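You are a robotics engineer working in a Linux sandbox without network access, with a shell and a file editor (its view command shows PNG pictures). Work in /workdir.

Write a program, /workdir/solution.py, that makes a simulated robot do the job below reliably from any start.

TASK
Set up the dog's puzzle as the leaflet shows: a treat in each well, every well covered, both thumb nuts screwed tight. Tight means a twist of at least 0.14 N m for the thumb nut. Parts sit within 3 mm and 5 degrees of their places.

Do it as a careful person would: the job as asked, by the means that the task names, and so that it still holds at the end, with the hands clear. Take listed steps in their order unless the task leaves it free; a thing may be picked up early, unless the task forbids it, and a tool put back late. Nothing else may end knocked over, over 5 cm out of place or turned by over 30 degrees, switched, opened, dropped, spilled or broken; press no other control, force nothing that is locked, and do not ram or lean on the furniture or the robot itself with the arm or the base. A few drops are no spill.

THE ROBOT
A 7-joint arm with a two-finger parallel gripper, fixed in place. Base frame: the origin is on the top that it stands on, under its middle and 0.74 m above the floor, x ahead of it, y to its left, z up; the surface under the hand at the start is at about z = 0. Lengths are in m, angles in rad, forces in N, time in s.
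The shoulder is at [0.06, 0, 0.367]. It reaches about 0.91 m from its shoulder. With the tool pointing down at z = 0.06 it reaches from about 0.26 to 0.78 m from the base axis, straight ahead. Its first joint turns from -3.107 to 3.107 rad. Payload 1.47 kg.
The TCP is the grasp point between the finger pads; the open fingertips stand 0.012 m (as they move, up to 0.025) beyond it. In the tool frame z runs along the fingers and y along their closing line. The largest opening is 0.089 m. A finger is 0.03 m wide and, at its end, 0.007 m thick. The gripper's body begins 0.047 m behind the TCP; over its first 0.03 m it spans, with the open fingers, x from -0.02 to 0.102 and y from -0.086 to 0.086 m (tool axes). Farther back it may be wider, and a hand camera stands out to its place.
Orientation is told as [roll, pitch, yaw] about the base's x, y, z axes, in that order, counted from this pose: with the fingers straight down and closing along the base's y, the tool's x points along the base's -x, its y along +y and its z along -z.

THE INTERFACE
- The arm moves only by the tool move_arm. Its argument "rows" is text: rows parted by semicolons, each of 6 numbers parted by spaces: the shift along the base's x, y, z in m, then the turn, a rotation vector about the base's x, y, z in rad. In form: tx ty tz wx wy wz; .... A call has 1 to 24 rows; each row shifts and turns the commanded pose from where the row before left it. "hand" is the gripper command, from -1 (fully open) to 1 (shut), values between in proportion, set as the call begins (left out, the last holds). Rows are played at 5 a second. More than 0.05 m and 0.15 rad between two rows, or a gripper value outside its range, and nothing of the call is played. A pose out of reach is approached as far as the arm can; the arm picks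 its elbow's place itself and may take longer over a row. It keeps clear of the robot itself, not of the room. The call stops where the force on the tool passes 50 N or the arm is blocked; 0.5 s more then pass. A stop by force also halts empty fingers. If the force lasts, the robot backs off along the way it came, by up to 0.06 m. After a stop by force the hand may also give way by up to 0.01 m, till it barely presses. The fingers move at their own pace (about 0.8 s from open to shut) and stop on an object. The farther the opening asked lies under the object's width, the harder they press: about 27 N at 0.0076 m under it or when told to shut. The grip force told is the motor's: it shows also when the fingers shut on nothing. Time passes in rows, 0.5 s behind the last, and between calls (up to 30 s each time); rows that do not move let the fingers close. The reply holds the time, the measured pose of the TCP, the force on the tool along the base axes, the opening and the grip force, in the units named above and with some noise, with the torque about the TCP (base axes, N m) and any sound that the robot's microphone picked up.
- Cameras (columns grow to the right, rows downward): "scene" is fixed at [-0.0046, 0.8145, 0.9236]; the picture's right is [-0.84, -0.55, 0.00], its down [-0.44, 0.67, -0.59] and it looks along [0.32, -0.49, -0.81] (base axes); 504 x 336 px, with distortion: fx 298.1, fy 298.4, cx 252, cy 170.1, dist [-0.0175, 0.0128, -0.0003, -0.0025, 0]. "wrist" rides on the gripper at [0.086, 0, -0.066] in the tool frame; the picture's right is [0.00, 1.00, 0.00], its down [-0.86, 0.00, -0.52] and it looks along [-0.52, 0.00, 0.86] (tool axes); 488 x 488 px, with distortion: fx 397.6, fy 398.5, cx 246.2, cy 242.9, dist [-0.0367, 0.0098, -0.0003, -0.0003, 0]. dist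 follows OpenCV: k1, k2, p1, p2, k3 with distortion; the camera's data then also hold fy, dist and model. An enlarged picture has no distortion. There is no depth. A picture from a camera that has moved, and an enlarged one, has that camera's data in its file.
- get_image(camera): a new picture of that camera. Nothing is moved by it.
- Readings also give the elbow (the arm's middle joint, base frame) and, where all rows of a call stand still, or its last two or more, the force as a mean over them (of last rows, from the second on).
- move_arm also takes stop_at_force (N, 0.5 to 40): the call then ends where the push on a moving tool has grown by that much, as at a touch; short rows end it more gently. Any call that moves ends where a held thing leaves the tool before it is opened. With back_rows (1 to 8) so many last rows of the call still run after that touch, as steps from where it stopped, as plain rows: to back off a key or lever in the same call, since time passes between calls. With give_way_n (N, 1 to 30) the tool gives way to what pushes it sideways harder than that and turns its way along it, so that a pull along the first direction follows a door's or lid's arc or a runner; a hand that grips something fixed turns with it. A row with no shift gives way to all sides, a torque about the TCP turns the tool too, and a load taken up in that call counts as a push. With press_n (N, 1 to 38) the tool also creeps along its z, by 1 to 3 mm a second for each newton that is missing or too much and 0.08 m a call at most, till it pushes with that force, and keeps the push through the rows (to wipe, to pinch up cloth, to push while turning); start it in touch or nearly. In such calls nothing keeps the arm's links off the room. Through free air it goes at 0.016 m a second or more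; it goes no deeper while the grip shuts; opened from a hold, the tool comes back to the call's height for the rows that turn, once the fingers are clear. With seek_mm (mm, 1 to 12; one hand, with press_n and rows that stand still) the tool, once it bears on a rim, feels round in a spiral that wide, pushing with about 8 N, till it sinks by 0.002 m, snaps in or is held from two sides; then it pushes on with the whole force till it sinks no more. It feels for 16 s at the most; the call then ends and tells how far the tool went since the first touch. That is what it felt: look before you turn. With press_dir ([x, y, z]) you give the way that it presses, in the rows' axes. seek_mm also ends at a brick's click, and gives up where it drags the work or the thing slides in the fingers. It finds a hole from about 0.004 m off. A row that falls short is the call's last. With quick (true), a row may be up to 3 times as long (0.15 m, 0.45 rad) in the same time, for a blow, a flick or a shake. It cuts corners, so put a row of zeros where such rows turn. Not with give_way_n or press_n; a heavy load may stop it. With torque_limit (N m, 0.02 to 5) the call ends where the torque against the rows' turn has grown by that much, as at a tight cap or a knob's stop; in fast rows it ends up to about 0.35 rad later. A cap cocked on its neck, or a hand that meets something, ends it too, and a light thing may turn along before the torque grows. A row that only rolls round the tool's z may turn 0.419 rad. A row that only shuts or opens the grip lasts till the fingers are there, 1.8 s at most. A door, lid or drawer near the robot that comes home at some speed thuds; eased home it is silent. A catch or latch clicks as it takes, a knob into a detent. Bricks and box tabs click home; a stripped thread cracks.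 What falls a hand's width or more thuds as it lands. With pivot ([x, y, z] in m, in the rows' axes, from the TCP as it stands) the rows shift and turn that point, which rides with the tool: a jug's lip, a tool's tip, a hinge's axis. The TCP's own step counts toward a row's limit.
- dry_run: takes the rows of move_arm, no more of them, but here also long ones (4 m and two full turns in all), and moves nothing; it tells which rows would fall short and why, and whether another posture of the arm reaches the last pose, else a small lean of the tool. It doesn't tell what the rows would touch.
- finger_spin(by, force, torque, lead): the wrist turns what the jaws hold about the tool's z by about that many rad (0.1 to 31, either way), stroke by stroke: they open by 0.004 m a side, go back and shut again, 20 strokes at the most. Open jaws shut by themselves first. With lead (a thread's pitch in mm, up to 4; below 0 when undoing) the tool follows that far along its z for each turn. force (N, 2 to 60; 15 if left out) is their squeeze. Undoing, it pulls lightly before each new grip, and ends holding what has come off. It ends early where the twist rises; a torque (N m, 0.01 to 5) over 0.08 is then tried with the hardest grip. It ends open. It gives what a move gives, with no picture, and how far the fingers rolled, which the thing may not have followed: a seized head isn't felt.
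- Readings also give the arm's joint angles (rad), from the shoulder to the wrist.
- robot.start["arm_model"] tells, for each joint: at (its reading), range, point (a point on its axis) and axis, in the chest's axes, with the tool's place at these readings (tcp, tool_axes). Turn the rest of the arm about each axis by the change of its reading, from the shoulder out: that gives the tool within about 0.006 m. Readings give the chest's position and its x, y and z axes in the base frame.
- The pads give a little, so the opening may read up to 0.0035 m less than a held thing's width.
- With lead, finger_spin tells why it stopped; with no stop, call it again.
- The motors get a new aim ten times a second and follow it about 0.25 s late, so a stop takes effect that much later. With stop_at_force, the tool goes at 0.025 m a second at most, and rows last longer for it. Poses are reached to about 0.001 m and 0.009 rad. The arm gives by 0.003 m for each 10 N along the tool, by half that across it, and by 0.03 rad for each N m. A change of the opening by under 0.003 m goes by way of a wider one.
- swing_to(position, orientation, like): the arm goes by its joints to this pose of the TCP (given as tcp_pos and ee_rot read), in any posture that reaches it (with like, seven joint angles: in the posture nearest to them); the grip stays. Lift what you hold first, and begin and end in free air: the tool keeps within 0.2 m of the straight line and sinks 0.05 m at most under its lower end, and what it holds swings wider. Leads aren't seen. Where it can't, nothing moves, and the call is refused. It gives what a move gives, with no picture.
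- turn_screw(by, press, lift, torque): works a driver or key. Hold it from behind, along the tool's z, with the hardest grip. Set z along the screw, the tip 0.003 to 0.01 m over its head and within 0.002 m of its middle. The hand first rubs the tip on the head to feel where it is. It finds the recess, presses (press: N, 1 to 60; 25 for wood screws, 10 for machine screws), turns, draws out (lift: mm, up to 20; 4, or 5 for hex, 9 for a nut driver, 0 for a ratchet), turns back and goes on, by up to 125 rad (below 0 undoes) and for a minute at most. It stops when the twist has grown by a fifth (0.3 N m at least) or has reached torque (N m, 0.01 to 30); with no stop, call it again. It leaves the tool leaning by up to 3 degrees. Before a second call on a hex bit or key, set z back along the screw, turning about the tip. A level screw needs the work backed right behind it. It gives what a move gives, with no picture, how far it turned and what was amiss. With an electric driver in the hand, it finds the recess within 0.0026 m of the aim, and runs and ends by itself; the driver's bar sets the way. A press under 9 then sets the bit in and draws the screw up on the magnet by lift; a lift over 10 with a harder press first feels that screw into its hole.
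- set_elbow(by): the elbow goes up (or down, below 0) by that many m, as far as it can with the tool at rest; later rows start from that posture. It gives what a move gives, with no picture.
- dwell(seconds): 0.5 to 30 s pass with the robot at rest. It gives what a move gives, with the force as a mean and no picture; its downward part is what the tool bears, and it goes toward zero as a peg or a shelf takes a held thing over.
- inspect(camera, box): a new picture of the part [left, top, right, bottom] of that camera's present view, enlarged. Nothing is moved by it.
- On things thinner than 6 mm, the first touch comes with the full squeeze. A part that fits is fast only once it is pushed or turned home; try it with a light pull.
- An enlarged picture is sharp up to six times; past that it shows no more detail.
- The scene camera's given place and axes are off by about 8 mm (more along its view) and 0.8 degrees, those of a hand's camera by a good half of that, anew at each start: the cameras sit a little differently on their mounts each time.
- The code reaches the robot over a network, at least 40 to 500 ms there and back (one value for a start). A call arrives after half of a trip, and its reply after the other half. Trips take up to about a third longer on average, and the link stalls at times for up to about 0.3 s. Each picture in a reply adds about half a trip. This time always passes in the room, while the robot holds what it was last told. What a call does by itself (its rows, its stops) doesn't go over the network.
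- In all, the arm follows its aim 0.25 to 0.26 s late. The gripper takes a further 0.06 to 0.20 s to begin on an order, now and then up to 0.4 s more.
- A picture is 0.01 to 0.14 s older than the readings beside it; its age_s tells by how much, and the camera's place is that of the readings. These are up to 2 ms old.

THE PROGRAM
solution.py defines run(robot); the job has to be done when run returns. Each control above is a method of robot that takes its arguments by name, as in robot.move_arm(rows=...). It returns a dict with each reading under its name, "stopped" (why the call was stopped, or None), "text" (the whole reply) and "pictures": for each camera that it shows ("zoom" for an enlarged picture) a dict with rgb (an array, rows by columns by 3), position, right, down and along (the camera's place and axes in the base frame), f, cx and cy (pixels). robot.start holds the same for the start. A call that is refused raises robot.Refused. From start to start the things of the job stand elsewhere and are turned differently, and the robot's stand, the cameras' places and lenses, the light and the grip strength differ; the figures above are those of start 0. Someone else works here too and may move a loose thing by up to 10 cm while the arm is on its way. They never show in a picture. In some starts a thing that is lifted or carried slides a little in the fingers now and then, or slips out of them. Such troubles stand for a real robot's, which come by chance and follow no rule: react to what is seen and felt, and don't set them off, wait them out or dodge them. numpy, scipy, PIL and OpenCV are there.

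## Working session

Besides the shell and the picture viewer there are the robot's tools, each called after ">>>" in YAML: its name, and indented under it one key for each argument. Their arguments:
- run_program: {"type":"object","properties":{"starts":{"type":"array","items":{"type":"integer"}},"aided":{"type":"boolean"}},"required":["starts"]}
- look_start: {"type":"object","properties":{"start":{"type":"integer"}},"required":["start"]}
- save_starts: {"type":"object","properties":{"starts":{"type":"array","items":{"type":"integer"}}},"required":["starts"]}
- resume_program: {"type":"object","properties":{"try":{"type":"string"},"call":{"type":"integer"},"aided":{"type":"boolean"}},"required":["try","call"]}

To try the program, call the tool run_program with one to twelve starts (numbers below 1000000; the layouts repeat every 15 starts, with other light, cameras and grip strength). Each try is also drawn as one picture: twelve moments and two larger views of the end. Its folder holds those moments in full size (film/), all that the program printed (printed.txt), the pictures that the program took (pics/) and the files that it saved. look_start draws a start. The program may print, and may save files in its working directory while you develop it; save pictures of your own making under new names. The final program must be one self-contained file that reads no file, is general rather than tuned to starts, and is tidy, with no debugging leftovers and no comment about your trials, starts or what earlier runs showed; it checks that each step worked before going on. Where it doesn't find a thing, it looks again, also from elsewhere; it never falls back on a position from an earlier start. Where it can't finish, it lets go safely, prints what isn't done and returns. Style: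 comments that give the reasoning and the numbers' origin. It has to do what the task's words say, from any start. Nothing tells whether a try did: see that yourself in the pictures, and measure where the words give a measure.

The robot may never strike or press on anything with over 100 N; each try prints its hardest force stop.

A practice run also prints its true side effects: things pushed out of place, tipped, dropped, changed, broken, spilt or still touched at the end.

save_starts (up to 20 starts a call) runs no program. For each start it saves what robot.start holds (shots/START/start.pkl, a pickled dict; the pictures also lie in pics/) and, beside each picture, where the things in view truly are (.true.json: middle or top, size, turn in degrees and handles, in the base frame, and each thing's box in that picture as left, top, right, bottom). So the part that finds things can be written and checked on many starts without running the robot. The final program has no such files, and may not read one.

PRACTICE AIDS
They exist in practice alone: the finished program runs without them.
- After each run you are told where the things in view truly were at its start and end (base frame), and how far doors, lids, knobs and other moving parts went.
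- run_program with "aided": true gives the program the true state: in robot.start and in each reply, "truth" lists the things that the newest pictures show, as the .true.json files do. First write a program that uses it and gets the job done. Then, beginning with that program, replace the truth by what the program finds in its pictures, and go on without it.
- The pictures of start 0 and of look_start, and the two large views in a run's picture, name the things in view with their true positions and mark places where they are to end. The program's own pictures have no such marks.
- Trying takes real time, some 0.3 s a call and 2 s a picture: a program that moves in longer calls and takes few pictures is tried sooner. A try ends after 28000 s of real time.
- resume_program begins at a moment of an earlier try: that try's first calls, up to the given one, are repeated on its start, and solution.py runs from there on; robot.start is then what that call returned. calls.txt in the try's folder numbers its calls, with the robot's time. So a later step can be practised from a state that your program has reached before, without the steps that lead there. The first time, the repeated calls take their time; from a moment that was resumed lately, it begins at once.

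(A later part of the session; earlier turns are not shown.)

```bash
cd /workdir && cat src/2_vision.py
```

```text
# ----------------------------------------------------------------------------------- vision
TABLE_GREEN = np.array([0.82, 1.0, 0.80])  # the table's colour in neutral light
WOOD_HUE = (30, 44)


class Camera:
    """What is learnt about the hand's camera during the job."""

    def __init__(self, start):
        self.mount = inverse(reading_pose(start)) @ camera_pose(start["pictures"]["wrist"])
        self.gains = np.ones(3)

    def balance(self, views):
        """Takes out the colour cast, by the table that fills much of these views."""
        pixels = np.vstack([view.rgb[::4, ::4].reshape(-1, 3) for view in views]).astype(float)
        red, green, blue = pixels.T
        table = pixels[(green > 0.545 * (red + blue)) & (green > 0.98 * red) & (green > 50)]
        if len(table):
            colour = np.median(table, axis=0)
            self.gains = TABLE_GREEN / colour * colour[1]
        for view in views:
            view.develop()


def reading_pose(reply):
    roll, pitch, yaw = reply["ee_rot"]
    return tool_pose(reply["tcp_pos"], yaw, pitch, roll)


def camera_pose(picture):
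    result = pose(picture["position"])
    axes = np.array([picture["right"], picture["down"], picture["along"]]).T
    result[:3, :3] = Rotation.from_matrix(axes).as_matrix()
    return result


class View:
    """One picture of the hand's camera.

    It is placed by the tool's reading, in which the arm is also steered: the camera's place
    as told with the picture differs from that by about a millimetre.
    """

    def __init__(self, picture, camera, tool, gap):
        self.camera, self.tool, self.gap = camera, tool, gap
        self.rgb = np.asarray(picture["rgb"])
        self.shape = self.rgb.shape[:2]
        self.focal = np.array([picture["f"], picture.get("fy", picture["f"])])
        # cx and cy count from the picture's corner, array indices from a pixel's middle.
        self.centre = np.array([picture["cx"], picture["cy"]]) - 0.5
        self.dist = np.array(picture.get("dist", np.zeros(5)), float)
        self.develop()

    def develop(self):
        smooth = cv2.GaussianBlur((self.rgb * self.camera.gains).astype(np.float32), (0, 0), 0.8)
        self.smooth = smooth
        hue, self.saturation, self.value = cv2.split(cv2.cvtColor(smooth, cv2.COLOR_RGB2HSV))
        self.hue = (hue + 90) % 360 - 90
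        red, green, blue = cv2.split(smooth)
        self.table = (green > 0.545 * (red + blue) + 1) & (np.abs(red - blue) < 0.2 * green)
        # Shares of colour ignore shadows; the offsets keep the grain of dark pixels down.
        self.chroma = smooth / (smooth.sum(axis=2, keepdims=True) + 20)
        self.log = np.log(smooth + 10)

    @property
    def pose(self):
        return self.tool @ self.camera.mount

    def pixels(self, points):
        """Where points given in the camera's frame show."""
        x, y = np.clip(points[:, :2] / np.maximum(points[:, 2:], 0.005), -3, 3).T
        k1, k2, p1, p2, k3 = self.dist
        r2 = np.minimum(x * x + y * y, 1.5)  # beyond the picture the lens model does not hold
        radial = 1 + r2 * (k1 + r2 * (k2 + r2 * k3))
        bent = np.c_[x * radial + 2 * p1 * x * y + p2 * (r2 + 2 * x * x),
                     y * radial + 2 * p2 * x * y + p1 * (r2 + 2 * y * y)]
        return bent * self.focal + self.centre

    def project(self, points):
        return self.pixels(moved(inverse(self.pose), points))

    def on_level(self, pixels, z):
        """The points at height z that these pixels show."""
        flat = (np.reshape(pixels, (-1, 1, 2)) - self.centre) / self.focal
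        flat = cv2.undistortPoints(flat, np.eye(3), self.dist)[:, 0]
        rays = np.c_[flat, np.ones(len(flat))] @ self.pose[:3, :3].T
        eye = self.pose[:3, 3]
        return eye + rays * ((z - eye[2]) / np.minimum(rays[:, 2:], -0.05))

    def read(self, layer, pixels, outside=0):
        """A layer's values at these pixels."""
        columns, rows = np.round(pixels).astype(int).T
        inside = (rows >= 0) & (rows < self.shape[0]) & (columns >= 0) & (columns < self.shape[1])
        return np.where(inside, layer[rows * inside, columns * inside], outside)

    def paint(self, solids, frame=np.eye(4), grow=0):
        """The pixels that these solids cover, with a rim of so many more."""
        mask = np.zeros(self.shape, np.uint8)
        to_camera = inverse(self.pose) @ frame
        for solid in solids:
            corners = moved(to_camera, solid)
            if corners[:, 2].max() > 0.02:
                hull = cv2.convexHull(np.round(self.pixels(corners) * 8).astype(np.int32))
                cv2.fillConvexPoly(mask, hull, 1, shift=3)
        return grown(mask, grow)

    def fingers(self, grow=5):
        return self.paint(finger_solids(self.gap), self.tool, grow)

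    def coloured(self, hue, saturation):
        return ((self.hue > hue[0]) & (self.hue < hue[1]) & (self.saturation > saturation)
                & (self.value > 14))

    def table_top(self):
        """The table with whatever stands on it: the hull of its green."""
        green = cv2.erode(self.table.astype(np.uint8), np.ones((5, 5), np.uint8))
        _, labels, stats, _ = cv2.connectedComponentsWithStats(green)
        areas = stats[1:, cv2.CC_STAT_AREA]
        mask = np.zeros(self.shape, np.uint8)
        if len(areas) and areas.max() > 500:
            large = np.isin(labels, 1 + np.flatnonzero(areas > 0.05 * areas.max()))
            cv2.fillConvexPoly(mask, cv2.convexHull(cv2.findNonZero(large.astype(np.uint8))), 1)
        return grown(mask, 4)


def grown(mask, by):
    kernel = cv2.getStructuringElement(cv2.MORPH_ELLIPSE, (2 * by + 1, 2 * by + 1))
    return cv2.dilate(mask.astype(np.uint8), kernel) > 0


def patches(mask, least):
    """The connected patches of a mask, the largest first, without thin fringes of colour."""
    opened = cv2.morphologyEx(mask.astype(np.uint8), cv2.MORPH_OPEN, np.ones((3, 3), np.uint8))
    _, labels, stats, _ = cv2.connectedComponentsWithStats(opened)
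    areas = stats[1:, cv2.CC_STAT_AREA]
    return [labels == 1 + index for index in np.argsort(-areas) if areas[index] >= least]


def centroid(mask):
    moments = cv2.moments(mask.astype(np.uint8), binaryImage=True)
    return np.array([moments["m10"], moments["m01"]]) / max(moments["m00"], 1)


def outline(view, solids, to_camera):
    """Points on the outline of joined solids, with directions that run round it clockwise."""
    seen = [view.pixels(moved(to_camera, solid)).astype(np.float32) for solid in solids]
    orders = [cv2.convexHull(pixels, returnPoints=False).ravel() for pixels in seen]
    points, directions = [], []
    for index, (solid, order) in enumerate(zip(solids, orders)):
        spots, ways = along_edges(list(zip(solid[order], solid[np.roll(order, -1)])), 0.002)
        pixels = view.pixels(moved(to_camera, spots))
        free = np.ones(len(spots), bool)
        for other in range(len(solids)):
            if other != index:
                hull = seen[other][orders[other]]
                free &= [cv2.pointPolygonTest(hull, tuple(pixel), True) < -1.5 for pixel in pixels]
        points.append(spots[free])
        directions.append(ways[free])
    return np.vstack(points), np.vstack(directions)


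class Sight:
    """A model's edges as looked for in one view, leaving out the hidden pixels."""

    def __init__(self, view, hidden):
        self.view, self.hidden = view, hidden

    def edges(self, to_camera):
        return BOARD_EDGES

    def contrast(self, pixels):
        """How strong an edge is between each two samples across the model's edge."""
        return np.linalg.norm(self.steps(self.view.log, pixels), axis=-1)

    @staticmethod
    def samples(layer, pixels):
        pixels = pixels.astype(np.float32)
        return cv2.remap(layer, pixels[..., 0], pixels[..., 1], cv2.INTER_LINEAR,
                         borderMode=cv2.BORDER_REPLICATE)

    def steps(self, layer, pixels):
        values = self.samples(layer, pixels)
        return values[:, 8:] - values[:, :-8]

    def match(self, to_camera, reach):
        """Searches across the edges for their image, as far as reach (m) to either side.

        Gives the model's points, the pixels found for them, the normals there, and which
        of the points have a clear edge.
        """
        view = self.view
        points, directions = self.edges(to_camera)
        near = moved(to_camera, points)
        pixels = view.pixels(near)
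        along = view.pixels(moved(to_camera, points + 1e-4 * directions)) - pixels
        along /= np.linalg.norm(along, axis=1, keepdims=True) + 1e-12
        normals = np.c_[along[:, 1], -along[:, 0]]
        shown = (near[:, 2] > 0.03) & ~view.read(self.hidden, pixels, True).astype(bool)
        shown &= np.all((pixels > 3) & (pixels < np.array(view.shape[::-1]) - 4), axis=1)
        points, pixels, normals = points[shown], pixels[shown], normals[shown]
        if not len(points):
            return points, pixels, normals, np.zeros(0, bool)
        span = max(2.5, reach * view.focal[0] / np.median(near[shown, 2]))
        offsets = np.arange(-span - 1, span + 1.01, 0.25)  # a step spans 8 samples, or 2 pixels
        strength = self.contrast(pixels[:, None] + offsets[:, None] * normals[:, None])
        offsets = offsets[4:-4]
        # Among edges of like strength the nearest is the likeliest.
        best = (strength * (1 - 0.4 * (offsets / span) ** 2)).argmax(axis=1)
        found = pixels + offsets[best, None] * normals
        clear = (strength[np.arange(len(best)), best] > 0.06) & (best > 0) & (best < len(offsets) - 1)
        return points, found, normals, clear & ~view.read(self.hidden, found, True).astype(bool)


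class PartSight(Sight):
    """A part's outline, which is where its own colour ends."""

    def __init__(self, view, hidden, kind):
        super().__init__(view, hidden)
        self.kind = kind
        self.colour = None

    def edges(self, to_camera):
        view = self.view
        if self.colour is None:
            own = view.paint(self.kind.solids, view.pose @ to_camera) & ~self.hidden
            own &= view.coloured(self.kind.hue, self.kind.saturation)
            self.colour = np.median(view.chroma[own], axis=0) if own.any() else np.full(3, np.nan)
        return outline(view, self.kind.solids, to_camera)

    def contrast(self, pixels):
        offsets = self.samples(self.view.chroma, pixels) - self.colour
        # Glare draws the part's colour towards white, so that way is also left out once.
        paler = 1 / 3 - self.colour
        glare = np.clip(offsets @ paler / (paler @ paler), 0, 1)[..., None] * paler
        unlike = np.linalg.norm([offsets, offsets - glare], axis=-1)
        # Colour tells which edge it is, but spreads from the brighter side; the step in
        # brightness tells more exactly where it is.
        ending = ndimage.maximum_filter1d((unlike[..., 8:] - unlike[..., :-8]).max(axis=0), 9, axis=1)
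        step = np.linalg.norm(self.steps(self.view.smooth, pixels), axis=-1)
        return np.nan_to_num(4 * ending * (step / (ndimage.maximum_filter1d(step, 17, axis=1) + 0.5)))


@dataclass
class Fit:
    values: np.ndarray
    share: float    # of the edge points in view that lie on an edge in the picture
    misfit: float   # their mean distance from it, in pixels, each counted as 2 at the most


def refine(sights, to_camera, spread, reaches):
    """Fits values so that the edges of to_camera(values, view) fall on those in the views.

    The values start at zero and are held to it by their spread. Each round searches less far.
    """
    spread = np.asarray(spread, float)
    values, errors, total = np.zeros(len(spread)), np.zeros(0), 0
    for reach in reaches:
        matches = [sight.match(to_camera(values, sight.view), reach) for sight in sights]
        total = sum(len(clear) for *_, clear in matches)

        def distances(trial):
            return np.concatenate([
                ((sight.view.pixels(moved(to_camera(trial, sight.view), points[clear]))
                  - found[clear]) * normals[clear]).sum(axis=1)
                for sight, (points, found, normals, clear) in zip(sights, matches)])

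        scale = max(0.6, 500 * reach)  # pixels; matches further off than this count little
        for _ in range(4):
            errors = distances(values)
            slopes = np.array([(distances(values + 1e-5 * unit) - errors) / 1e-5
                               for unit in np.eye(len(values))])
            # Neighbouring points err alike, so each counts as if it were off by 2 pixels.
            weights = 1 / (1 + (errors / scale) ** 2) / 2.0 ** 2
            values = values - np.linalg.solve(
                (slopes * weights) @ slopes.T + np.diag(spread ** -2),
                (slopes * weights) @ errors + values / spread ** 2)
        errors = np.abs(distances(values))
    total = max(total, 12)  # a handful of points proves nothing
    return Fit(values, (errors < 1.3).sum() / total,
               (np.minimum(errors, 2).sum() + 2 * (total - len(errors))) / total)


def shifted(frame, values):
    """A frame after a shift along the base's axes and a turn about its own origin."""
    result = twist(np.r_[0, 0, 0, values[3:6]]) @ frame
    result[:3, 3] = frame[:3, 3] + values[:3]
    return result


def fit_pose(sights, guess, spread, reaches):
    """Refines a pose in the base frame; spread holds for its shift and its turn."""
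    fit = refine(sights, lambda values, view: inverse(view.pose) @ shifted(guess, values),
                 spread, reaches)
    return shifted(guess, fit.values), fit


FIXED = 1e-5  # the spread of a value that is known


def flat(shift, turn, height=FIXED):
    """The spread of a thing that lies level."""
    return [shift, shift, height, FIXED, FIXED, turn]


def rough_pose(view, patch, kind, z, hidden):
    """The level pose at height z in which a part best covers a patch."""
    middle = centroid(patch)
    height = z + kind.height / 3
    start = view.on_level(middle, height)[0]
    best = Thing(kind, pose(start), 0.0)
    for yaw in np.arange(0, kind.symmetry, np.pi / 18) if kind.symmetry else [0.0]:
        frame = pose((*start[:2], z), yaw)
        for _ in range(2):
            drawn = view.paint(kind.solids, frame) & ~hidden
            if drawn.any():
                frame[:2, 3] += (start - view.on_level(centroid(drawn), height)[0])[:2]
        drawn = view.paint(kind.solids, frame) & ~hidden
        match = (drawn & patch).sum() / (drawn | patch).sum()
        if match > best.match:
            best = Thing(kind, frame, match)
    return best


def spot_parts(view, hidden):
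    """The parts that lie on the table in this view, roughly placed."""
    hidden = hidden | view.fingers()
    allowed = view.table_top() & ~hidden
    things = []
    for kind in KINDS:
        for patch in patches(view.coloured(kind.hue, kind.saturation) & allowed, 25):
            place = view.on_level(centroid(patch), 0.01)[0]
            size = view.paint(kind.solids, pose((*place[:2], 0))).sum()
            # Treats and covers share their hue, but a cover is either stronger in colour or aglare.
            dull = np.median(view.saturation[patch]) < 0.72 and np.median(view.value[patch]) < table_value(view)
            if 0.3 * size < patch.sum() < 1.8 * size and {TREAT: dull, COVER: not dull}.get(kind, True):
                thing = rough_pose(view, patch, kind, 0.0, hidden)
                thing.match *= min(1.0, patch.sum() / (0.7 * size))  # less if partly hidden
                things.append(thing)
    return [thing for thing in things if thing.match > 0.3]


def board_patch(view, hidden):
    """The largest patch of wood on the table, or None."""
    wood = view.coloured(WOOD_HUE, 0.36) & view.table_top() & ~hidden
    found = patches(wood, 1500)
    return found[0] if found else None


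def find_leaflet(views):
    """The leaflet's pose: where a sheet of paper stands behind a strip of bare table."""
    across = np.linspace(-0.195, 0.195, 9)
    up = np.linspace(0.015, 0.29, 6)
    sheet = moved(LEAFLET_SHEET, [(x, y, 0) for x in across for y in up])
    beside = moved(LEAFLET_SHEET, [(side * 0.232, y, 0) for side in (-1, 1) for y in up])
    before = np.array([(x, -0.018, 0) for x in np.linspace(-0.22, 0.22, 13)])
    layers = []
    for view in views:
        paper = (view.saturation < 0.17) & ~view.table & (view.value > 0.85 * table_value(view))
        # Closing the mask fills the drawings in.
        paper = cv2.morphologyEx(paper.astype(np.uint8), cv2.MORPH_CLOSE, np.ones((9, 9), np.uint8))
        seen = ~view.fingers()
        layers.append([cv2.GaussianBlur(((2.0 * mask - 1) * seen).astype(np.float32), (0, 0), 3)
                       for mask in (paper, view.table)])

    def scores(trials):
        x, y, yaw = (column[:, None] for column in trials.T)
        total = np.zeros(len(trials))
        for points, layer, sign in ((sheet, 0, 1), (beside, 0, -1), (before, 1, 1.5)):
            placed = np.stack([x + np.cos(yaw) * points[:, 0] - np.sin(yaw) * points[:, 1],
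                               y + np.sin(yaw) * points[:, 0] + np.cos(yaw) * points[:, 1],
                               0 * x + points[:, 2]], axis=-1).reshape(-1, 3)
            for view, both in zip(views, layers):
                votes = view.read(both[layer], view.project(placed))
                total += sign * votes.reshape(len(trials), -1).sum(axis=1)
        return total

    # It stands within the arm's reach and faces the robot, give or take 50 degrees.
    trials = np.array([(*around_shoulder(bearing, radius, 0)[:2], bearing - np.pi / 2 + facing)
                       for radius in np.arange(0.3, 0.85, 0.03)
                       for bearing in np.arange(-1.9, 1.9, 0.045 / radius)
                       for facing in np.arange(-0.9, 0.91, 0.15)])
    trials = trials[np.argsort(-scores(trials))[:25]]
    for step in (0.016, 0.008, 0.004, 0.002):
        moves = cuboid(*[(-1, 0, 1)] * 3) * (step, step, 4 * step)
        trials = (trials[:, None] + moves).reshape(-1, 3)
        votes = scores(trials)
        trials = trials[np.argsort(-votes)[:25]]
    x, y, yaw = trials[0]
    return pose((x, y, 0), yaw), votes.max() / len(sheet)


def table_value(view):
    return np.median(view.value[view.table]) if view.table.any() else np.inf


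def around_shoulder(bearing, radius, z):
    return np.array([SHOULDER[0] + radius * np.cos(bearing), radius * np.sin(bearing), z])


def bearing_of(place):
    return np.arctan2(place[1], place[0] - SHOULDER[0])


def radius_of(place):
    return np.hypot(place[0] - SHOULDER[0], place[1])



def board_guesses(view, patch):
    """The two poses, half a turn apart, of the rectangle round a patch of wood."""
    corners = view.on_level(cv2.findNonZero(patch.astype(np.uint8))[:, 0], DECK)[:, :2]
    middle, (length, width), degrees = cv2.minAreaRect(corners.astype(np.float32))
    yaw = np.radians(degrees + 90 * (width > length))
    return [pose((*middle, 0), yaw + turn) for turn in (0, np.pi)]
```

```bash
cd /workdir && cat src/3_motion.py
```

```text
# ----------------------------------------------------------------------------------- motion
# The last joint is in the middle of its range when the camera is on the hand's far side, and at
# its end 3.05 rad from there. This "swivel" is kept within less, as the elbow shifts it a little.
MOST_SWIVEL = 2.7
# Upper arm and forearm add up to 0.649 m; some bend is kept.
MOST_STRETCH = 0.643
# At this height of the TCP a carried part passes 0.02 m over the knobs on the board.
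TRAVEL = 0.12


def to_polar(tool):
    """A tool pose as bearing, radius, height, swivel, lean and roll."""
    roll, lean, yaw = Rotation.from_matrix((tool @ DOWN)[:3, :3]).as_euler("xyz")
    place = tool[:3, 3]
    bearing = bearing_of(place)
    return np.array([bearing, radius_of(place), place[2], wrap(yaw - bearing - np.pi), lean, roll])


def from_polar(polar):
    bearing, radius, z, swivel, lean, roll = polar
    return tool_pose(around_shoulder(bearing, radius, z), bearing + np.pi + swivel, lean, roll)


def swivel_of(tool):
    return to_polar(tool)[3]


def wrist_of(tool):
    """The wrist lies 0.247 m behind the TCP and 0.076 m to the side, towards the shoulder."""
    behind = backed(tool, 0.247)[:3, 3]
    inward = SHOULDER - behind
    inward -= tool[:3, 2] * (inward @ tool[:3, 2])
    return behind + 0.076 * inward / np.linalg.norm(inward)


def within_reach(tool):
    return np.linalg.norm(wrist_of(tool) - SHOULDER) < MOST_STRETCH


def box_points(solids, spacing):
    """Points over the faces of the solids' bounding boxes."""
    points = []
    for solid in solids:
        low, high = solid.min(axis=0), solid.max(axis=0)
        grid = cuboid(*[np.linspace(a, b, int(np.ceil((b - a) / spacing)) + 1) for a, b in zip(low, high)])
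        points.append(grid[np.any(np.isclose(grid, low) | np.isclose(grid, high), axis=1)])
    return np.vstack(points)


def hand_points(gap, load=None):
    """The hand's surface in the tool's frame, with that of a thing that it holds."""
    points = [box_points(finger_solids(gap), 0.012), box_points(HAND_SOLIDS, 0.022)]
    if load:
        points += [moved(load.pose, solid) for solid in load.kind.solids]
    return np.vstack(points)


class Obstacles:
    """Boxes to keep clear of, each with a margin of its own."""

    def __init__(self):
        self.boxes = []

    def add(self, solids, frame, margin):
        for solid in solids:
            low, high = solid.min(axis=0), solid.max(axis=0)
            self.boxes.append((inverse(frame @ pose((low + high) / 2)), (high - low) / 2, margin))

    def distance(self, points, radii=0.0):
        """The least room between balls at these points and the boxes, up to 0.05 m."""
        middle = points.mean(axis=0)
        extent = np.linalg.norm(points - middle, axis=1).max() + np.max(radii)
        least = 0.05
        for to_box, half, margin in self.boxes:
            if np.linalg.norm(np.maximum(np.abs(moved(to_box, middle)) - half, 0)) < extent + 0.07:
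                beyond = np.abs(moved(to_box, points)) - half
                gaps = np.linalg.norm(np.maximum(beyond, 0), axis=1) + np.minimum(beyond.max(axis=1), 0)
                least = min(least, (gaps - radii).min() - margin)
        return least

    def clearance(self, tool, hand):
        """The room left round the hand, the wrist and the forearm's lower end."""
        wrist = wrist_of(tool)
        forearm = SHOULDER + (0, 0, 0.1) - wrist  # the elbow is above the shoulder
        balls = [backed(tool, back)[:3, 3] for back in (0.16, 0.20, 0.24, 0.27)]
        balls += [wrist, wrist + 0.25 * forearm * (radius_of(wrist) > 0.3)]
        return min(self.distance(moved(tool, hand)), self.distance(np.array(balls), 0.052))


def eased(start, end, length, turn):
    """Steps from start to end that begin and end gently and keep within a row's limits."""
    count = int(np.ceil(1.5 * max(length / 0.045, turn / 0.135))) + 1
    shares = np.arange(1, count + 1) / count
    return [start + (end - start) * share for share in shares ** 2 * (3 - 2 * shares)]


def polar_path(corners):
    """Tool poses along legs that are straight in polar terms, so that they go round the robot."""
    path = []
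    for start, end in zip(corners, corners[1:]):
        change = np.abs(end - start)
        length = np.linalg.norm([change[0] * max(start[1], end[1]), change[1], change[2]])
        turn = np.linalg.norm([end[0] + end[3] - start[0] - start[3], change[4], change[5]])
        if length > 1e-4 or turn > 1e-3:
            path += [from_polar(polar) for polar in eased(start, end, length, turn)]
    return path


def straight_path(start, end, step):
    """Tool poses on the straight line, at most step apart."""
    shift, turn = end[:3, 3] - start[:3, 3], turn_between(start, end)
    count = int(max(1, np.ceil(np.linalg.norm(shift) / step), np.ceil(np.linalg.norm(turn) / 0.1)))
    return [shifted(start, np.r_[shift, turn] * (index + 1) / count) for index in range(count)]


def as_rows(start, path):
    rows = [np.r_[end[:3, 3] - begin[:3, 3], turn_between(begin, end)]
            for begin, end in zip([start] + path, path)]
    return "; ".join(" ".join(f"{number:.6f}" for number in row) for row in rows)


def hand_command(gap):
    return float(np.clip(1 - 2 * gap / FULL_GAP, -1, 1))


class Linkage:
    """The arm's joints, from the model that the robot tells."""

    def __init__(self, start):
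        model = start["arm_model"]
        chest = pose(start["chest position"])
        chest[:3, :3] = np.transpose(start["chest axes"])
        self.rest = np.array(model["at"])
        self.points = moved(chest, model["point"])
        self.axes = np.array(model["axis"]) @ chest[:3, :3].T
        self.tool = reading_pose(start)

    def at(self, angles):
        """The tool's pose at these angles, and how each joint then shifts and turns it."""
        frame, points, axes = np.eye(4), [], []
        turns = Rotation.from_rotvec(self.axes * (angles - self.rest)[:, None]).as_matrix()
        for point, axis, turn in zip(self.points, self.axes, turns):
            points.append(moved(frame, point))
            axes.append(frame[:3, :3] @ axis)
            frame = frame @ np.r_[np.c_[turn, point - turn @ point], [[0, 0, 0, 1]]]
        tool = frame @ self.tool
        return tool, np.c_[np.cross(axes, tool[:3, 3] - points), axes].T

    def along(self, angles, path):
        """The angles along a path: the robot always moves its joints by the least that it can."""
        angles = np.array(angles)
        for goal in path:
            for tool in straight_path(self.at(angles)[0], goal, 0.012):
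                reached, slopes = self.at(angles)
                error = np.r_[tool[:3, 3] - reached[:3, 3], turn_between(reached, tool)]
                angles = angles + slopes.T @ np.linalg.solve(slopes @ slopes.T + 1e-4 * np.eye(6), error)
            yield angles


class Arm:
    """Moves the arm to absolute poses.

    Rows count from the commanded pose, which the robot does not tell. The joints go in steps
    of 0.1 degrees, so the measured pose scatters round it by half a millimetre. It is therefore
    followed here by adding up the rows, and drawn to the running mean of the readings.
    """

    def __init__(self, robot):
        self.robot = robot
        self.linkage = Linkage(robot.start)
        self.upright = None  # the reply after the elbow was last raised
        self.take(robot.start)

    def take(self, reply):
        """Starts afresh from a reading, after a call that chose its own way."""
        self.reply = reply
        self.aim = self.tool
        self.readings = 1
        return reply

    @property
    def tool(self):
        return reading_pose(self.reply)

    @property
    def gap(self):
        return self.reply["finger_gap"]

    @property
    def polar(self):
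        """The commanded pose; near the last joint's ends its reading tells the swivel's side."""
        polar = to_polar(self.aim)
        if abs(polar[3]) > 2.0 and polar[3] * self.reply["joint angles"][6] > 0:
            polar[3] -= 2 * np.pi * np.sign(polar[3])
        return polar

    def follow(self, path, **options):
        """Plays a path; gives the reason if it was cut short."""
        for first in range(0, len(path), 24):
            part = path[first:first + 24]
            self.reply = self.robot.move_arm(rows=as_rows(self.aim, part), **options)
            options.pop("hand", None)
            stopped = self.reply["stopped"]
            error = np.r_[self.tool[:3, 3] - part[-1][:3, 3], turn_between(part[-1], self.tool)]
            if stopped and "as far along as the tool got" in stopped:
                self.aim = nearest_on([self.aim] + part, self.tool[:3, 3])
            elif stopped or np.linalg.norm(error[:3]) > 0.004 or np.linalg.norm(error[3:]) > 0.03:
                self.take(self.reply)
                stopped = stopped or "the arm fell short"
            else:
                self.readings = min(self.readings + 1, 6)
                self.aim = shifted(part[-1], error / self.readings)
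            if stopped:
                return stopped
        return None

    def line(self, goal, step=0.02, **options):
        return self.follow(straight_path(self.aim, goal, step), **options)

    def touch(self, goal, force=3.0, step=0.001):
        """Creeps towards the goal; tells whether something was met on the way."""
        stopped = self.line(goal, step, stop_at_force=force)
        if stopped and "as much as was asked" not in stopped:
            raise Setback(stopped)
        return bool(stopped)

    def grip(self, gap):
        """Sets the fingers' opening; at zero they take hold with their full force."""
        self.reply = self.robot.move_arm(rows="0 0 0 0 0 0", hand=hand_command(gap))

    def can_follow(self, path):
        """Whether the wrist stays the right way up; the robot knows its body and its joints' ends."""
        # Once the forearm has rolled by more than a quarter turn, the wrist turns over. That
        # takes 0.1 m off the reach.
        angles = self.reply["joint angles"]
        if any(abs(later[4]) > max(1.5, abs(angles[4]) + 0.1) for later in self.linkage.along(angles, path)):
            note("veto", to_polar(path[-1]))
            return False
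        picked = np.unique(np.linspace(0, len(path) - 1, 24).round().astype(int))
        reply = self.robot.dry_run(rows=as_rows(self.aim, [path[index] for index in picked]))
        return "fall short" not in reply["text"]

    def raise_elbow(self):
        """Turning the hand makes the elbow wander sideways; this brings it back to the top."""
        angles = self.reply["joint angles"]
        if self.reply is not self.upright and max(abs(angles[2]), abs(angles[4])) > 0.6:
            self.reply = self.upright = self.robot.set_elbow(by=0.3)
            note("elbow", np.array(angles) / 1000, np.array(self.reply["joint angles"]) / 1000, self.tool[:3, 3] - self.aim[:3, 3], self.reply["stopped"])

    def routes(self, goal, obstacles, hand):
        """The clear ways to a pose, the lowest and most direct first."""
        start, end = self.polar, to_polar(goal)
        # A way may be as tight as its ends are, but no tighter.
        least = min(0.004, obstacles.clearance(self.aim, hand), obstacles.clearance(goal, hand)) - 0.001
        # Only a short way may stay low: something may have been put in it unseen.
        ways = [[start, end]] if apart(self.aim, goal) < 0.03 else []
        for height, radius in itertools.product((TRAVEL, 0.15, 0.19, 0.25, 0.36), (None, 0.6, 0.4)):
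            ups = [start.copy(), end.copy()]
            for corner in ups:
                corner[2] = max(corner[2], height)
            if radius is None:
                ways.append([start, *ups, end])
                continue
            # Turn where there is room: drawn in from the leaflet, or out from the stand.
            for corner in ups:
                corner[1] = np.clip(corner[1], 0.33, radius)
            ways.append([start, *ups, end])
            ways.append([start, np.r_[start[:2], ups[0][2], start[3:]], *ups,
                         np.r_[end[:2], ups[1][2], end[3:]], end])
        for corners in ways:
            path = polar_path(corners) or [goal]
            if all(within_reach(tool) and obstacles.clearance(tool, hand) >= least for tool in path):
                yield path

    def travel(self, goal, obstacles, hand, then=(), gap=None):
        """Goes to a pose if the poses to follow can be reached from it; tells whether it did."""
        self.raise_elbow()
        for path in itertools.islice(self.routes(goal, obstacles, hand), 4):
            if self.can_follow(path + list(then)):
                # Two rows at rest let the arm settle before a picture is taken.
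                options = {} if gap is None else {"hand": hand_command(gap)}
                stopped = self.follow(path + [goal] * 2, **options)
                if stopped:
                    raise Setback(stopped)
                return True
        return False


def nearest_on(path, place):
    """The pose on a path that is nearest to a place."""
    fine = [tool for start, end in zip(path, path[1:]) for tool in straight_path(start, end, 0.0001)]
    return min([path[0]] + fine, key=lambda tool: np.linalg.norm(tool[:3, 3] - place))
```

```bash
cd /workdir && cat src/4_scene.py
```

```text
# ------------------------------------------------------------------------------------ scene
TABLE_SOLID = cuboid((-2, 2), (-2, 2), (-1, 0))


def aimed(target, distance, swivel, lean):
    """The tool pose in which the camera looks at a point from that far."""
    tool = tool_pose((0, 0, 0), bearing_of(target) + np.pi + swivel, lean)
    tool[:3, 3] = target - tool[:3, :3] @ (CAMERA_PLACE + distance * CAMERA_AXIS)
    return tool


class Scene:
    """What is known of the table, kept up to date by looking."""

    def __init__(self, robot, arm):
        self.robot, self.arm = robot, arm
        self.camera = Camera(robot.start)
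        self.slots = leaflet_steps()
        self.leaflet = self.board = None
        self.loose = []     # the parts that lie on the table
        self.held = None    # the part in the hand, posed in the tool's frame
        self.taken = None   # that pose as it was when the fingers closed
        self.overview = []  # the views of the last survey

    def picture(self):
        reply = self.robot.get_image(camera="wrist")
        return View(reply["pictures"]["wrist"], self.camera, self.arm.tool, self.arm.gap)

    def fixtures(self):
        """The robot's stand, the leaflet and the wall."""
        obstacles = Obstacles()
        obstacles.add(STAND_SOLIDS, np.eye(4), 0.004)
        if self.leaflet is not None:
            # The survey places the leaflet to about a centimetre.
            obstacles.add([np.vstack(LEAFLET_TILES)], self.leaflet @ LEAFLET_SHEET, 0.012)
            obstacles.add(LEAFLET_BACKING, self.leaflet, 0.004)
        return obstacles

    def obstacles(self, skip=None):
        obstacles = self.fixtures()
        obstacles.add([TABLE_SOLID], np.eye(4), -0.004)
        if self.board is not None:
            obstacles.add(BOARD_SOLIDS, self.board, -0.002)
        for slot in self.slots:
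            if slot.lying is not None and slot is not skip:
                obstacles.add(slot.kind.solids, self.board @ slot.lying, 0.0)
        for thing in self.loose:
            if thing is not skip:
                obstacles.add(thing.kind.solids, thing.pose, 0.003)
        return obstacles

    def hand(self, gap=None):
        return hand_points(self.arm.gap if gap is None else gap, self.held)

    def foreground(self, view):
        """The pixels of the hand, its load, the stand and the leaflet with its drawn parts."""
        mask = view.fingers() | view.paint(STAND_SOLIDS[:1], grow=3)
        if self.leaflet is not None:
            mask |= view.paint(LEAFLET_TILES, self.leaflet @ LEAFLET_SHEET, 6)
        if self.held:
            mask |= view.paint(self.held.kind.solids, view.tool @ self.held.pose, 8)
        return mask

    def off_table(self, view):
        """The pixels in which nothing can be seen lying on the table."""
        mask = self.foreground(view)
        if self.board is not None:
            mask |= view.paint(BOARD_SOLIDS, self.board, 4) | self.on_board(view, self.board)
        return mask

    def on_board(self, view, board, skip=None):
        """The pixels of the parts that have been fitted; the treats lie below the rims."""
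        mask = np.zeros(view.shape, bool)
        for slot in self.slots:
            if slot.lying is not None and slot is not skip and slot.kind is not TREAT:
                mask |= view.paint(slot.kind.solids, board @ slot.lying, 3)
        return mask

    def look_at(self, target, distance=0.26, swivel=None, lean=0.35):
        """A view of a point, as nearly from that side and at that lean as there is room for."""
        obstacles, fixtures, hand = self.obstacles(), self.fixtures(), self.hand()
        wanted = np.clip(self.arm.polar[3], -1.5, 1.5) if swivel is None else swivel
        choices = itertools.product(wanted + np.arange(-2, 2.1, 0.5), lean + np.arange(-0.6, 0.61, 0.2))
        for turn, tilt in sorted(choices, key=lambda c: abs(c[0] - wanted) + 3 * abs(c[1] - lean)):
            tool = aimed(target, distance, turn, tilt)
            sight_line = np.linspace(moved(tool, CAMERA_PLACE), target, 14)[:-2]
            if (abs(swivel_of(tool)) < MOST_SWIVEL and within_reach(tool)
                    and obstacles.clearance(tool, hand) > 0.02 and fixtures.distance(sight_line) > 0.012
                    and self.arm.travel(tool, obstacles, hand)):
                return self.picture()
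        raise Setback("there is no place to look from")

    def survey(self, again=0):
        """Looks over the table from high up; each repeat does so from other places."""
        arm = self.arm
        if self.leaflet is None:
            # Nothing is known yet: rise, and draw in over the stand, before turning the hand.
            start = arm.polar
            above = start + (0, 0, 0.06, 0, 0, 0)
            drawn_in = np.r_[start[0], 0.4, 0.46, start[3:]]
            arm.follow(polar_path([start, above, drawn_in, np.r_[drawn_in[:3], 0, 0, 0]]))
        # From 0.5 m up five views overlap and show the half circle that the arm reaches.
        radius, z, lean = ((0.39, 0.5, 0.58), (0.36, 0.42, 0.25), (0.42, 0.42, 0.8))[again % 3]
        bearings = np.linspace(-1.5, 1.5, 5) if again == 0 else np.linspace(-1.8, 1.8, 8)
        views = []
        for bearing in bearings[::-1] if arm.polar[0] > 0 else bearings:
            if arm.travel(from_polar([bearing, radius, z, 0, lean, 0]), self.obstacles(), self.hand()):
                views.append(self.picture())
        if not views:
            raise Setback("there is no place to look from")
        self.overview = views
        if self.leaflet is None:
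            self.camera.balance(views)
            leaflet, score = find_leaflet(views)
            note("leaflet", leaflet, score)
            if score < 0.5:
                raise Setback("the leaflet was not found")
            self.leaflet = leaflet

    def board_sight(self, view, board):
        return Sight(view, self.foreground(view) | self.on_board(view, board))

    def find_board(self, views):
        """Finds the board anew, as the largest patch of wood in these views."""
        found = [(board_patch(view, self.foreground(view)), view) for view in views]
        found = [(patch, view) for patch, view in found if patch is not None]
        if not found:
            raise Setback("the board was not found")
        patch, view = max(found, key=lambda pair: pair[0].sum())
        for _ in range(3):
            view = self.look_at(view.on_level(centroid(patch), DECK)[0], 0.44, 0.0, STRAIGHT_DOWN)
            patch = board_patch(view, self.foreground(view))
            if patch is None:
                break
            fits = [fit_pose([self.board_sight(view, guess)], guess, [0.02, 0.02, 0.006, 0.01, 0.01, 0.1],
                             (0.012, 0.008, 0.005, 0.003, 0.002))
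                    for guess in board_guesses(view, patch)]
            board, fit = min(fits, key=lambda pair: pair[1].misfit)
            note("board", board, [f[1] for f in fits])
            if fit.share > 0.6:
                self.board = pose((*board[:2, 3], 0), yaw_of(board))
                return view
        raise Setback("the board was not found")

    def calibrate(self, first):
        """Finds how the camera sits on the hand, from views of the board from several sides."""
        middle = moved(self.board, (0, 0, DECK))
        views = [first] + [self.look_at(middle, distance, swivel, lean) for distance, swivel, lean in (
            (0.30, -1.8, 0.3), (0.20, -0.9, 0.0), (0.26, 0.0, 0.3), (0.20, 0.9, 0.1), (0.26, 1.8, 0.5))]
        sights = [self.board_sight(view, self.board) for view in views]
        # The mount is told to be off by about 5 mm and half a degree. The table is level.
        spread = np.r_[[0.005] * 3, [0.01] * 3, flat(0.01, 0.03, 0.001)]
        guess, mount = self.board, self.camera.mount
        fit = refine(sights, lambda values, view: inverse(view.tool @ mount @ twist(values[:6]))
                     @ shifted(guess, values[6:]), spread, (0.012, 0.008, 0.005, 0.003, 0.0015, 0.001))
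        note("calibration", fit)
        if fit.share < 0.6:
            raise Setback("the views of the board do not agree")
        self.camera.mount = mount @ twist(fit.values[:6])
        self.board = shifted(guess, fit.values[6:])

    def explore(self):
        """Finds the leaflet, the board, the camera's true place and the parts."""
        for again in range(3):
            try:
                self.survey(again)
                self.calibrate(self.find_board(self.overview))
                for view in self.overview:
                    self.notice(view)
                return
            except Setback as setback:
                note("setback", str(setback))
                reason = setback
        raise Stuck(reason)

    def track_board(self, view):
        """Refines the board's pose in a view; tells whether it is still about where it was."""
        board, fit = fit_pose([self.board_sight(view, self.board)], self.board, flat(0.003, 0.015),
                              (0.003, 0.0015, 0.001))
        note("track", board, fit)
        if fit.share < 0.6:
            return False
        self.board = board
        return True

    def follow_board(self):
        """Looks at the board from above, and finds it anew if it has been moved."""
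        view = self.look_at(moved(self.board, (0, 0, DECK)), 0.44, 0.0, STRAIGHT_DOWN)
        if not self.track_board(view):
            self.track_board(self.find_board([view]))

    def notice(self, view):
        """Brings the list of loose parts up to date with a view; gives those that it shows."""
        hidden = self.off_table(view)
        shown = []
        for thing in spot_parts(view, hidden):
            known = [old for old in self.loose
                     if old.kind is thing.kind and apart(old.pose, thing.pose) < 0.025]
            if not known:
                self.loose.append(thing)
            elif thing.match > min(known[0].match, 0.6):
                known[0].pose, known[0].match = thing.pose, thing.match
            shown.append(known[0] if known else thing)
        # Glare can hide a part's colour, so it is only dropped where something else shows instead.
        known = np.any([view.table] + [view.paint(thing.kind.solids, thing.pose, 2) for thing in shown], axis=0)
        for thing in list(self.loose):
            place = view.paint(thing.kind.solids, thing.pose) & ~hidden
            if thing not in shown and place.sum() > 100 and known[place].mean() > 0.75:
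                self.loose.remove(thing)
        return shown

    def missing(self, kind):
        """How many more parts of a kind are needed than are known."""
        return (sum(slot.kind is kind and slot.lying is None for slot in self.slots)
                - sum(thing.kind is kind and thing.match > 0 for thing in self.loose))

    def search(self, kind, place=None):
        """Looks for missing parts of a kind: round a place, then over the whole table."""
        if place is not None:
            self.notice(self.look_at(place * (1, 1, 0), 0.32))
        for again in range(1, 4):
            if self.missing(kind) > 0:
                self.survey(again)
                for view in self.overview:
                    self.notice(view)

    def measure(self, thing, views, last=False):
        """Refines the pose of a part on the table; tells whether it fits these views."""
        kind = thing.kind
        sights = [PartSight(view, self.off_table(view), kind) for view in views]
        spread = flat(0.01, 0.3 if kind.symmetry else FIXED)
        # What has no table showing round it lies on the tray.
        view = views[0]
        rim = view.paint(kind.solids, thing.pose, 9) & ~view.paint(kind.solids, thing.pose, 4)
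        rim &= ~self.off_table(view)
        thing.pose[2, 3] = TRAY_FLOOR if view.table[rim].sum() < 0.3 * rim.sum() else 0.0
        note("rim", float(view.table[rim].mean()))
        # A slider is only 2 mm longer than wide, too little for the rough pose to tell.
        guesses = [thing.pose @ pose(yaw=turn) for turn in (0, np.pi / 2)[:1 + (kind is SLIDER)]]
        fits = [fit_pose(sights, guess, spread, (0.004, 0.002, 0.001, 0.001)) for guess in guesses]
        found, fit = min(fits, key=lambda pair: pair[1].misfit)
        note("measure", kind.name, found, [f[1] for f in fits])
        if fit.share < 0.5 or (last and fit_pose(sights[-1:], found, [FIXED] * 6, [0.001])[1].share < 0.4):
            return False
        thing.pose = found
        return True

    def examine(self, thing):
        """A close view of a loose part, or of one of its kind near its place, and that part."""
        side = (None, 1.2, -1.2)[thing.tries % 3]
        thing.tries += 1
        for _ in range(3):
            place = moved(thing.pose, (0, 0, 0.01))
            view = self.look_at(place, swivel=side)
            shown = [other for other in self.notice(view) if other.kind is thing.kind]
            nearest = min(shown, key=lambda other: apart(other.pose, pose(place)), default=None)
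            if nearest is None:
                break
            thing = nearest
            if apart(thing.pose, pose(place)) < 0.04:
                if self.measure(thing, [view]):
                    return thing, view
                break
        thing.match = 0.0
        raise Setback(f"the {thing.kind.name} was not found where it had been")

    def measure_held(self, view):
        """Refines the held part's pose in the hand; tells whether it shows there."""
        held = self.held
        sight = PartSight(view, view.fingers(4), held.kind)
        to_camera = inverse(self.camera.mount)
        turn = 0.1 if held.kind.symmetry else FIXED
        # One view hardly tells a shift across the fingers from one along them. But a part is
        # taken to within a millimetre, and when it slides it mostly does so along them.
        slid = [0.0007, 0.0005, 0.004, 0.005, 0.02, turn / 2]
        swung = [0.004, 0.0005, 0.004, 0.01, 0.2, turn]
        best = 0.4
        for spread, down, handicap in ((slid, 0, 0), (slid, 0.007, 0.1), (swung, 0, 0.2), (swung, 0.007, 0.2)):
            guess = raised(self.taken, down)
            fit = refine([sight], lambda values, _: to_camera @ shifted(guess, values),
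                         spread, (0.005, 0.0025, 0.001, 0.0006))
            if fit.share - handicap > best:
                best, held.pose = fit.share - handicap, shifted(guess, fit.values)
                note("held", held.kind.name, held.pose, fit, self.taken)
        return best > 0.4

    def measure_fitted(self, slot, view):
        """Refines where a slot's part lies on the board; tells whether it shows there."""
        kind = slot.kind
        hidden = self.foreground(view) | self.on_board(view, self.board, slot)
        if kind in (TREAT, SLIDER, BLOCK):
            hidden |= view.paint(BOARD_SOLIDS[1:5], self.board, 2)
        if kind is TREAT:
            hidden |= ~view.paint([disc(WELL_RADIUS - 0.001, DECK, *slot.pose[:2, 3])], self.board)
        spread = flat(0.0004, FIXED, 0.005) if kind is NUT else flat(0.01, 0.2)
        found, fit = fit_pose([PartSight(view, hidden, kind)], self.board @ slot.lying, spread,
                              (0.006, 0.003, 0.001, 0.001))
        own = view.coloured(kind.hue, kind.saturation)[view.paint(kind.solids, found) & ~hidden]
        note("fitted", slot.name, inverse(slot.pose) @ inverse(self.board) @ found, fit, float(own.mean()))
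        if fit.share < 0.5 or own.sum() < 0.15 * len(own):
            return False
        slot.lying = inverse(self.board) @ found
        return True
```

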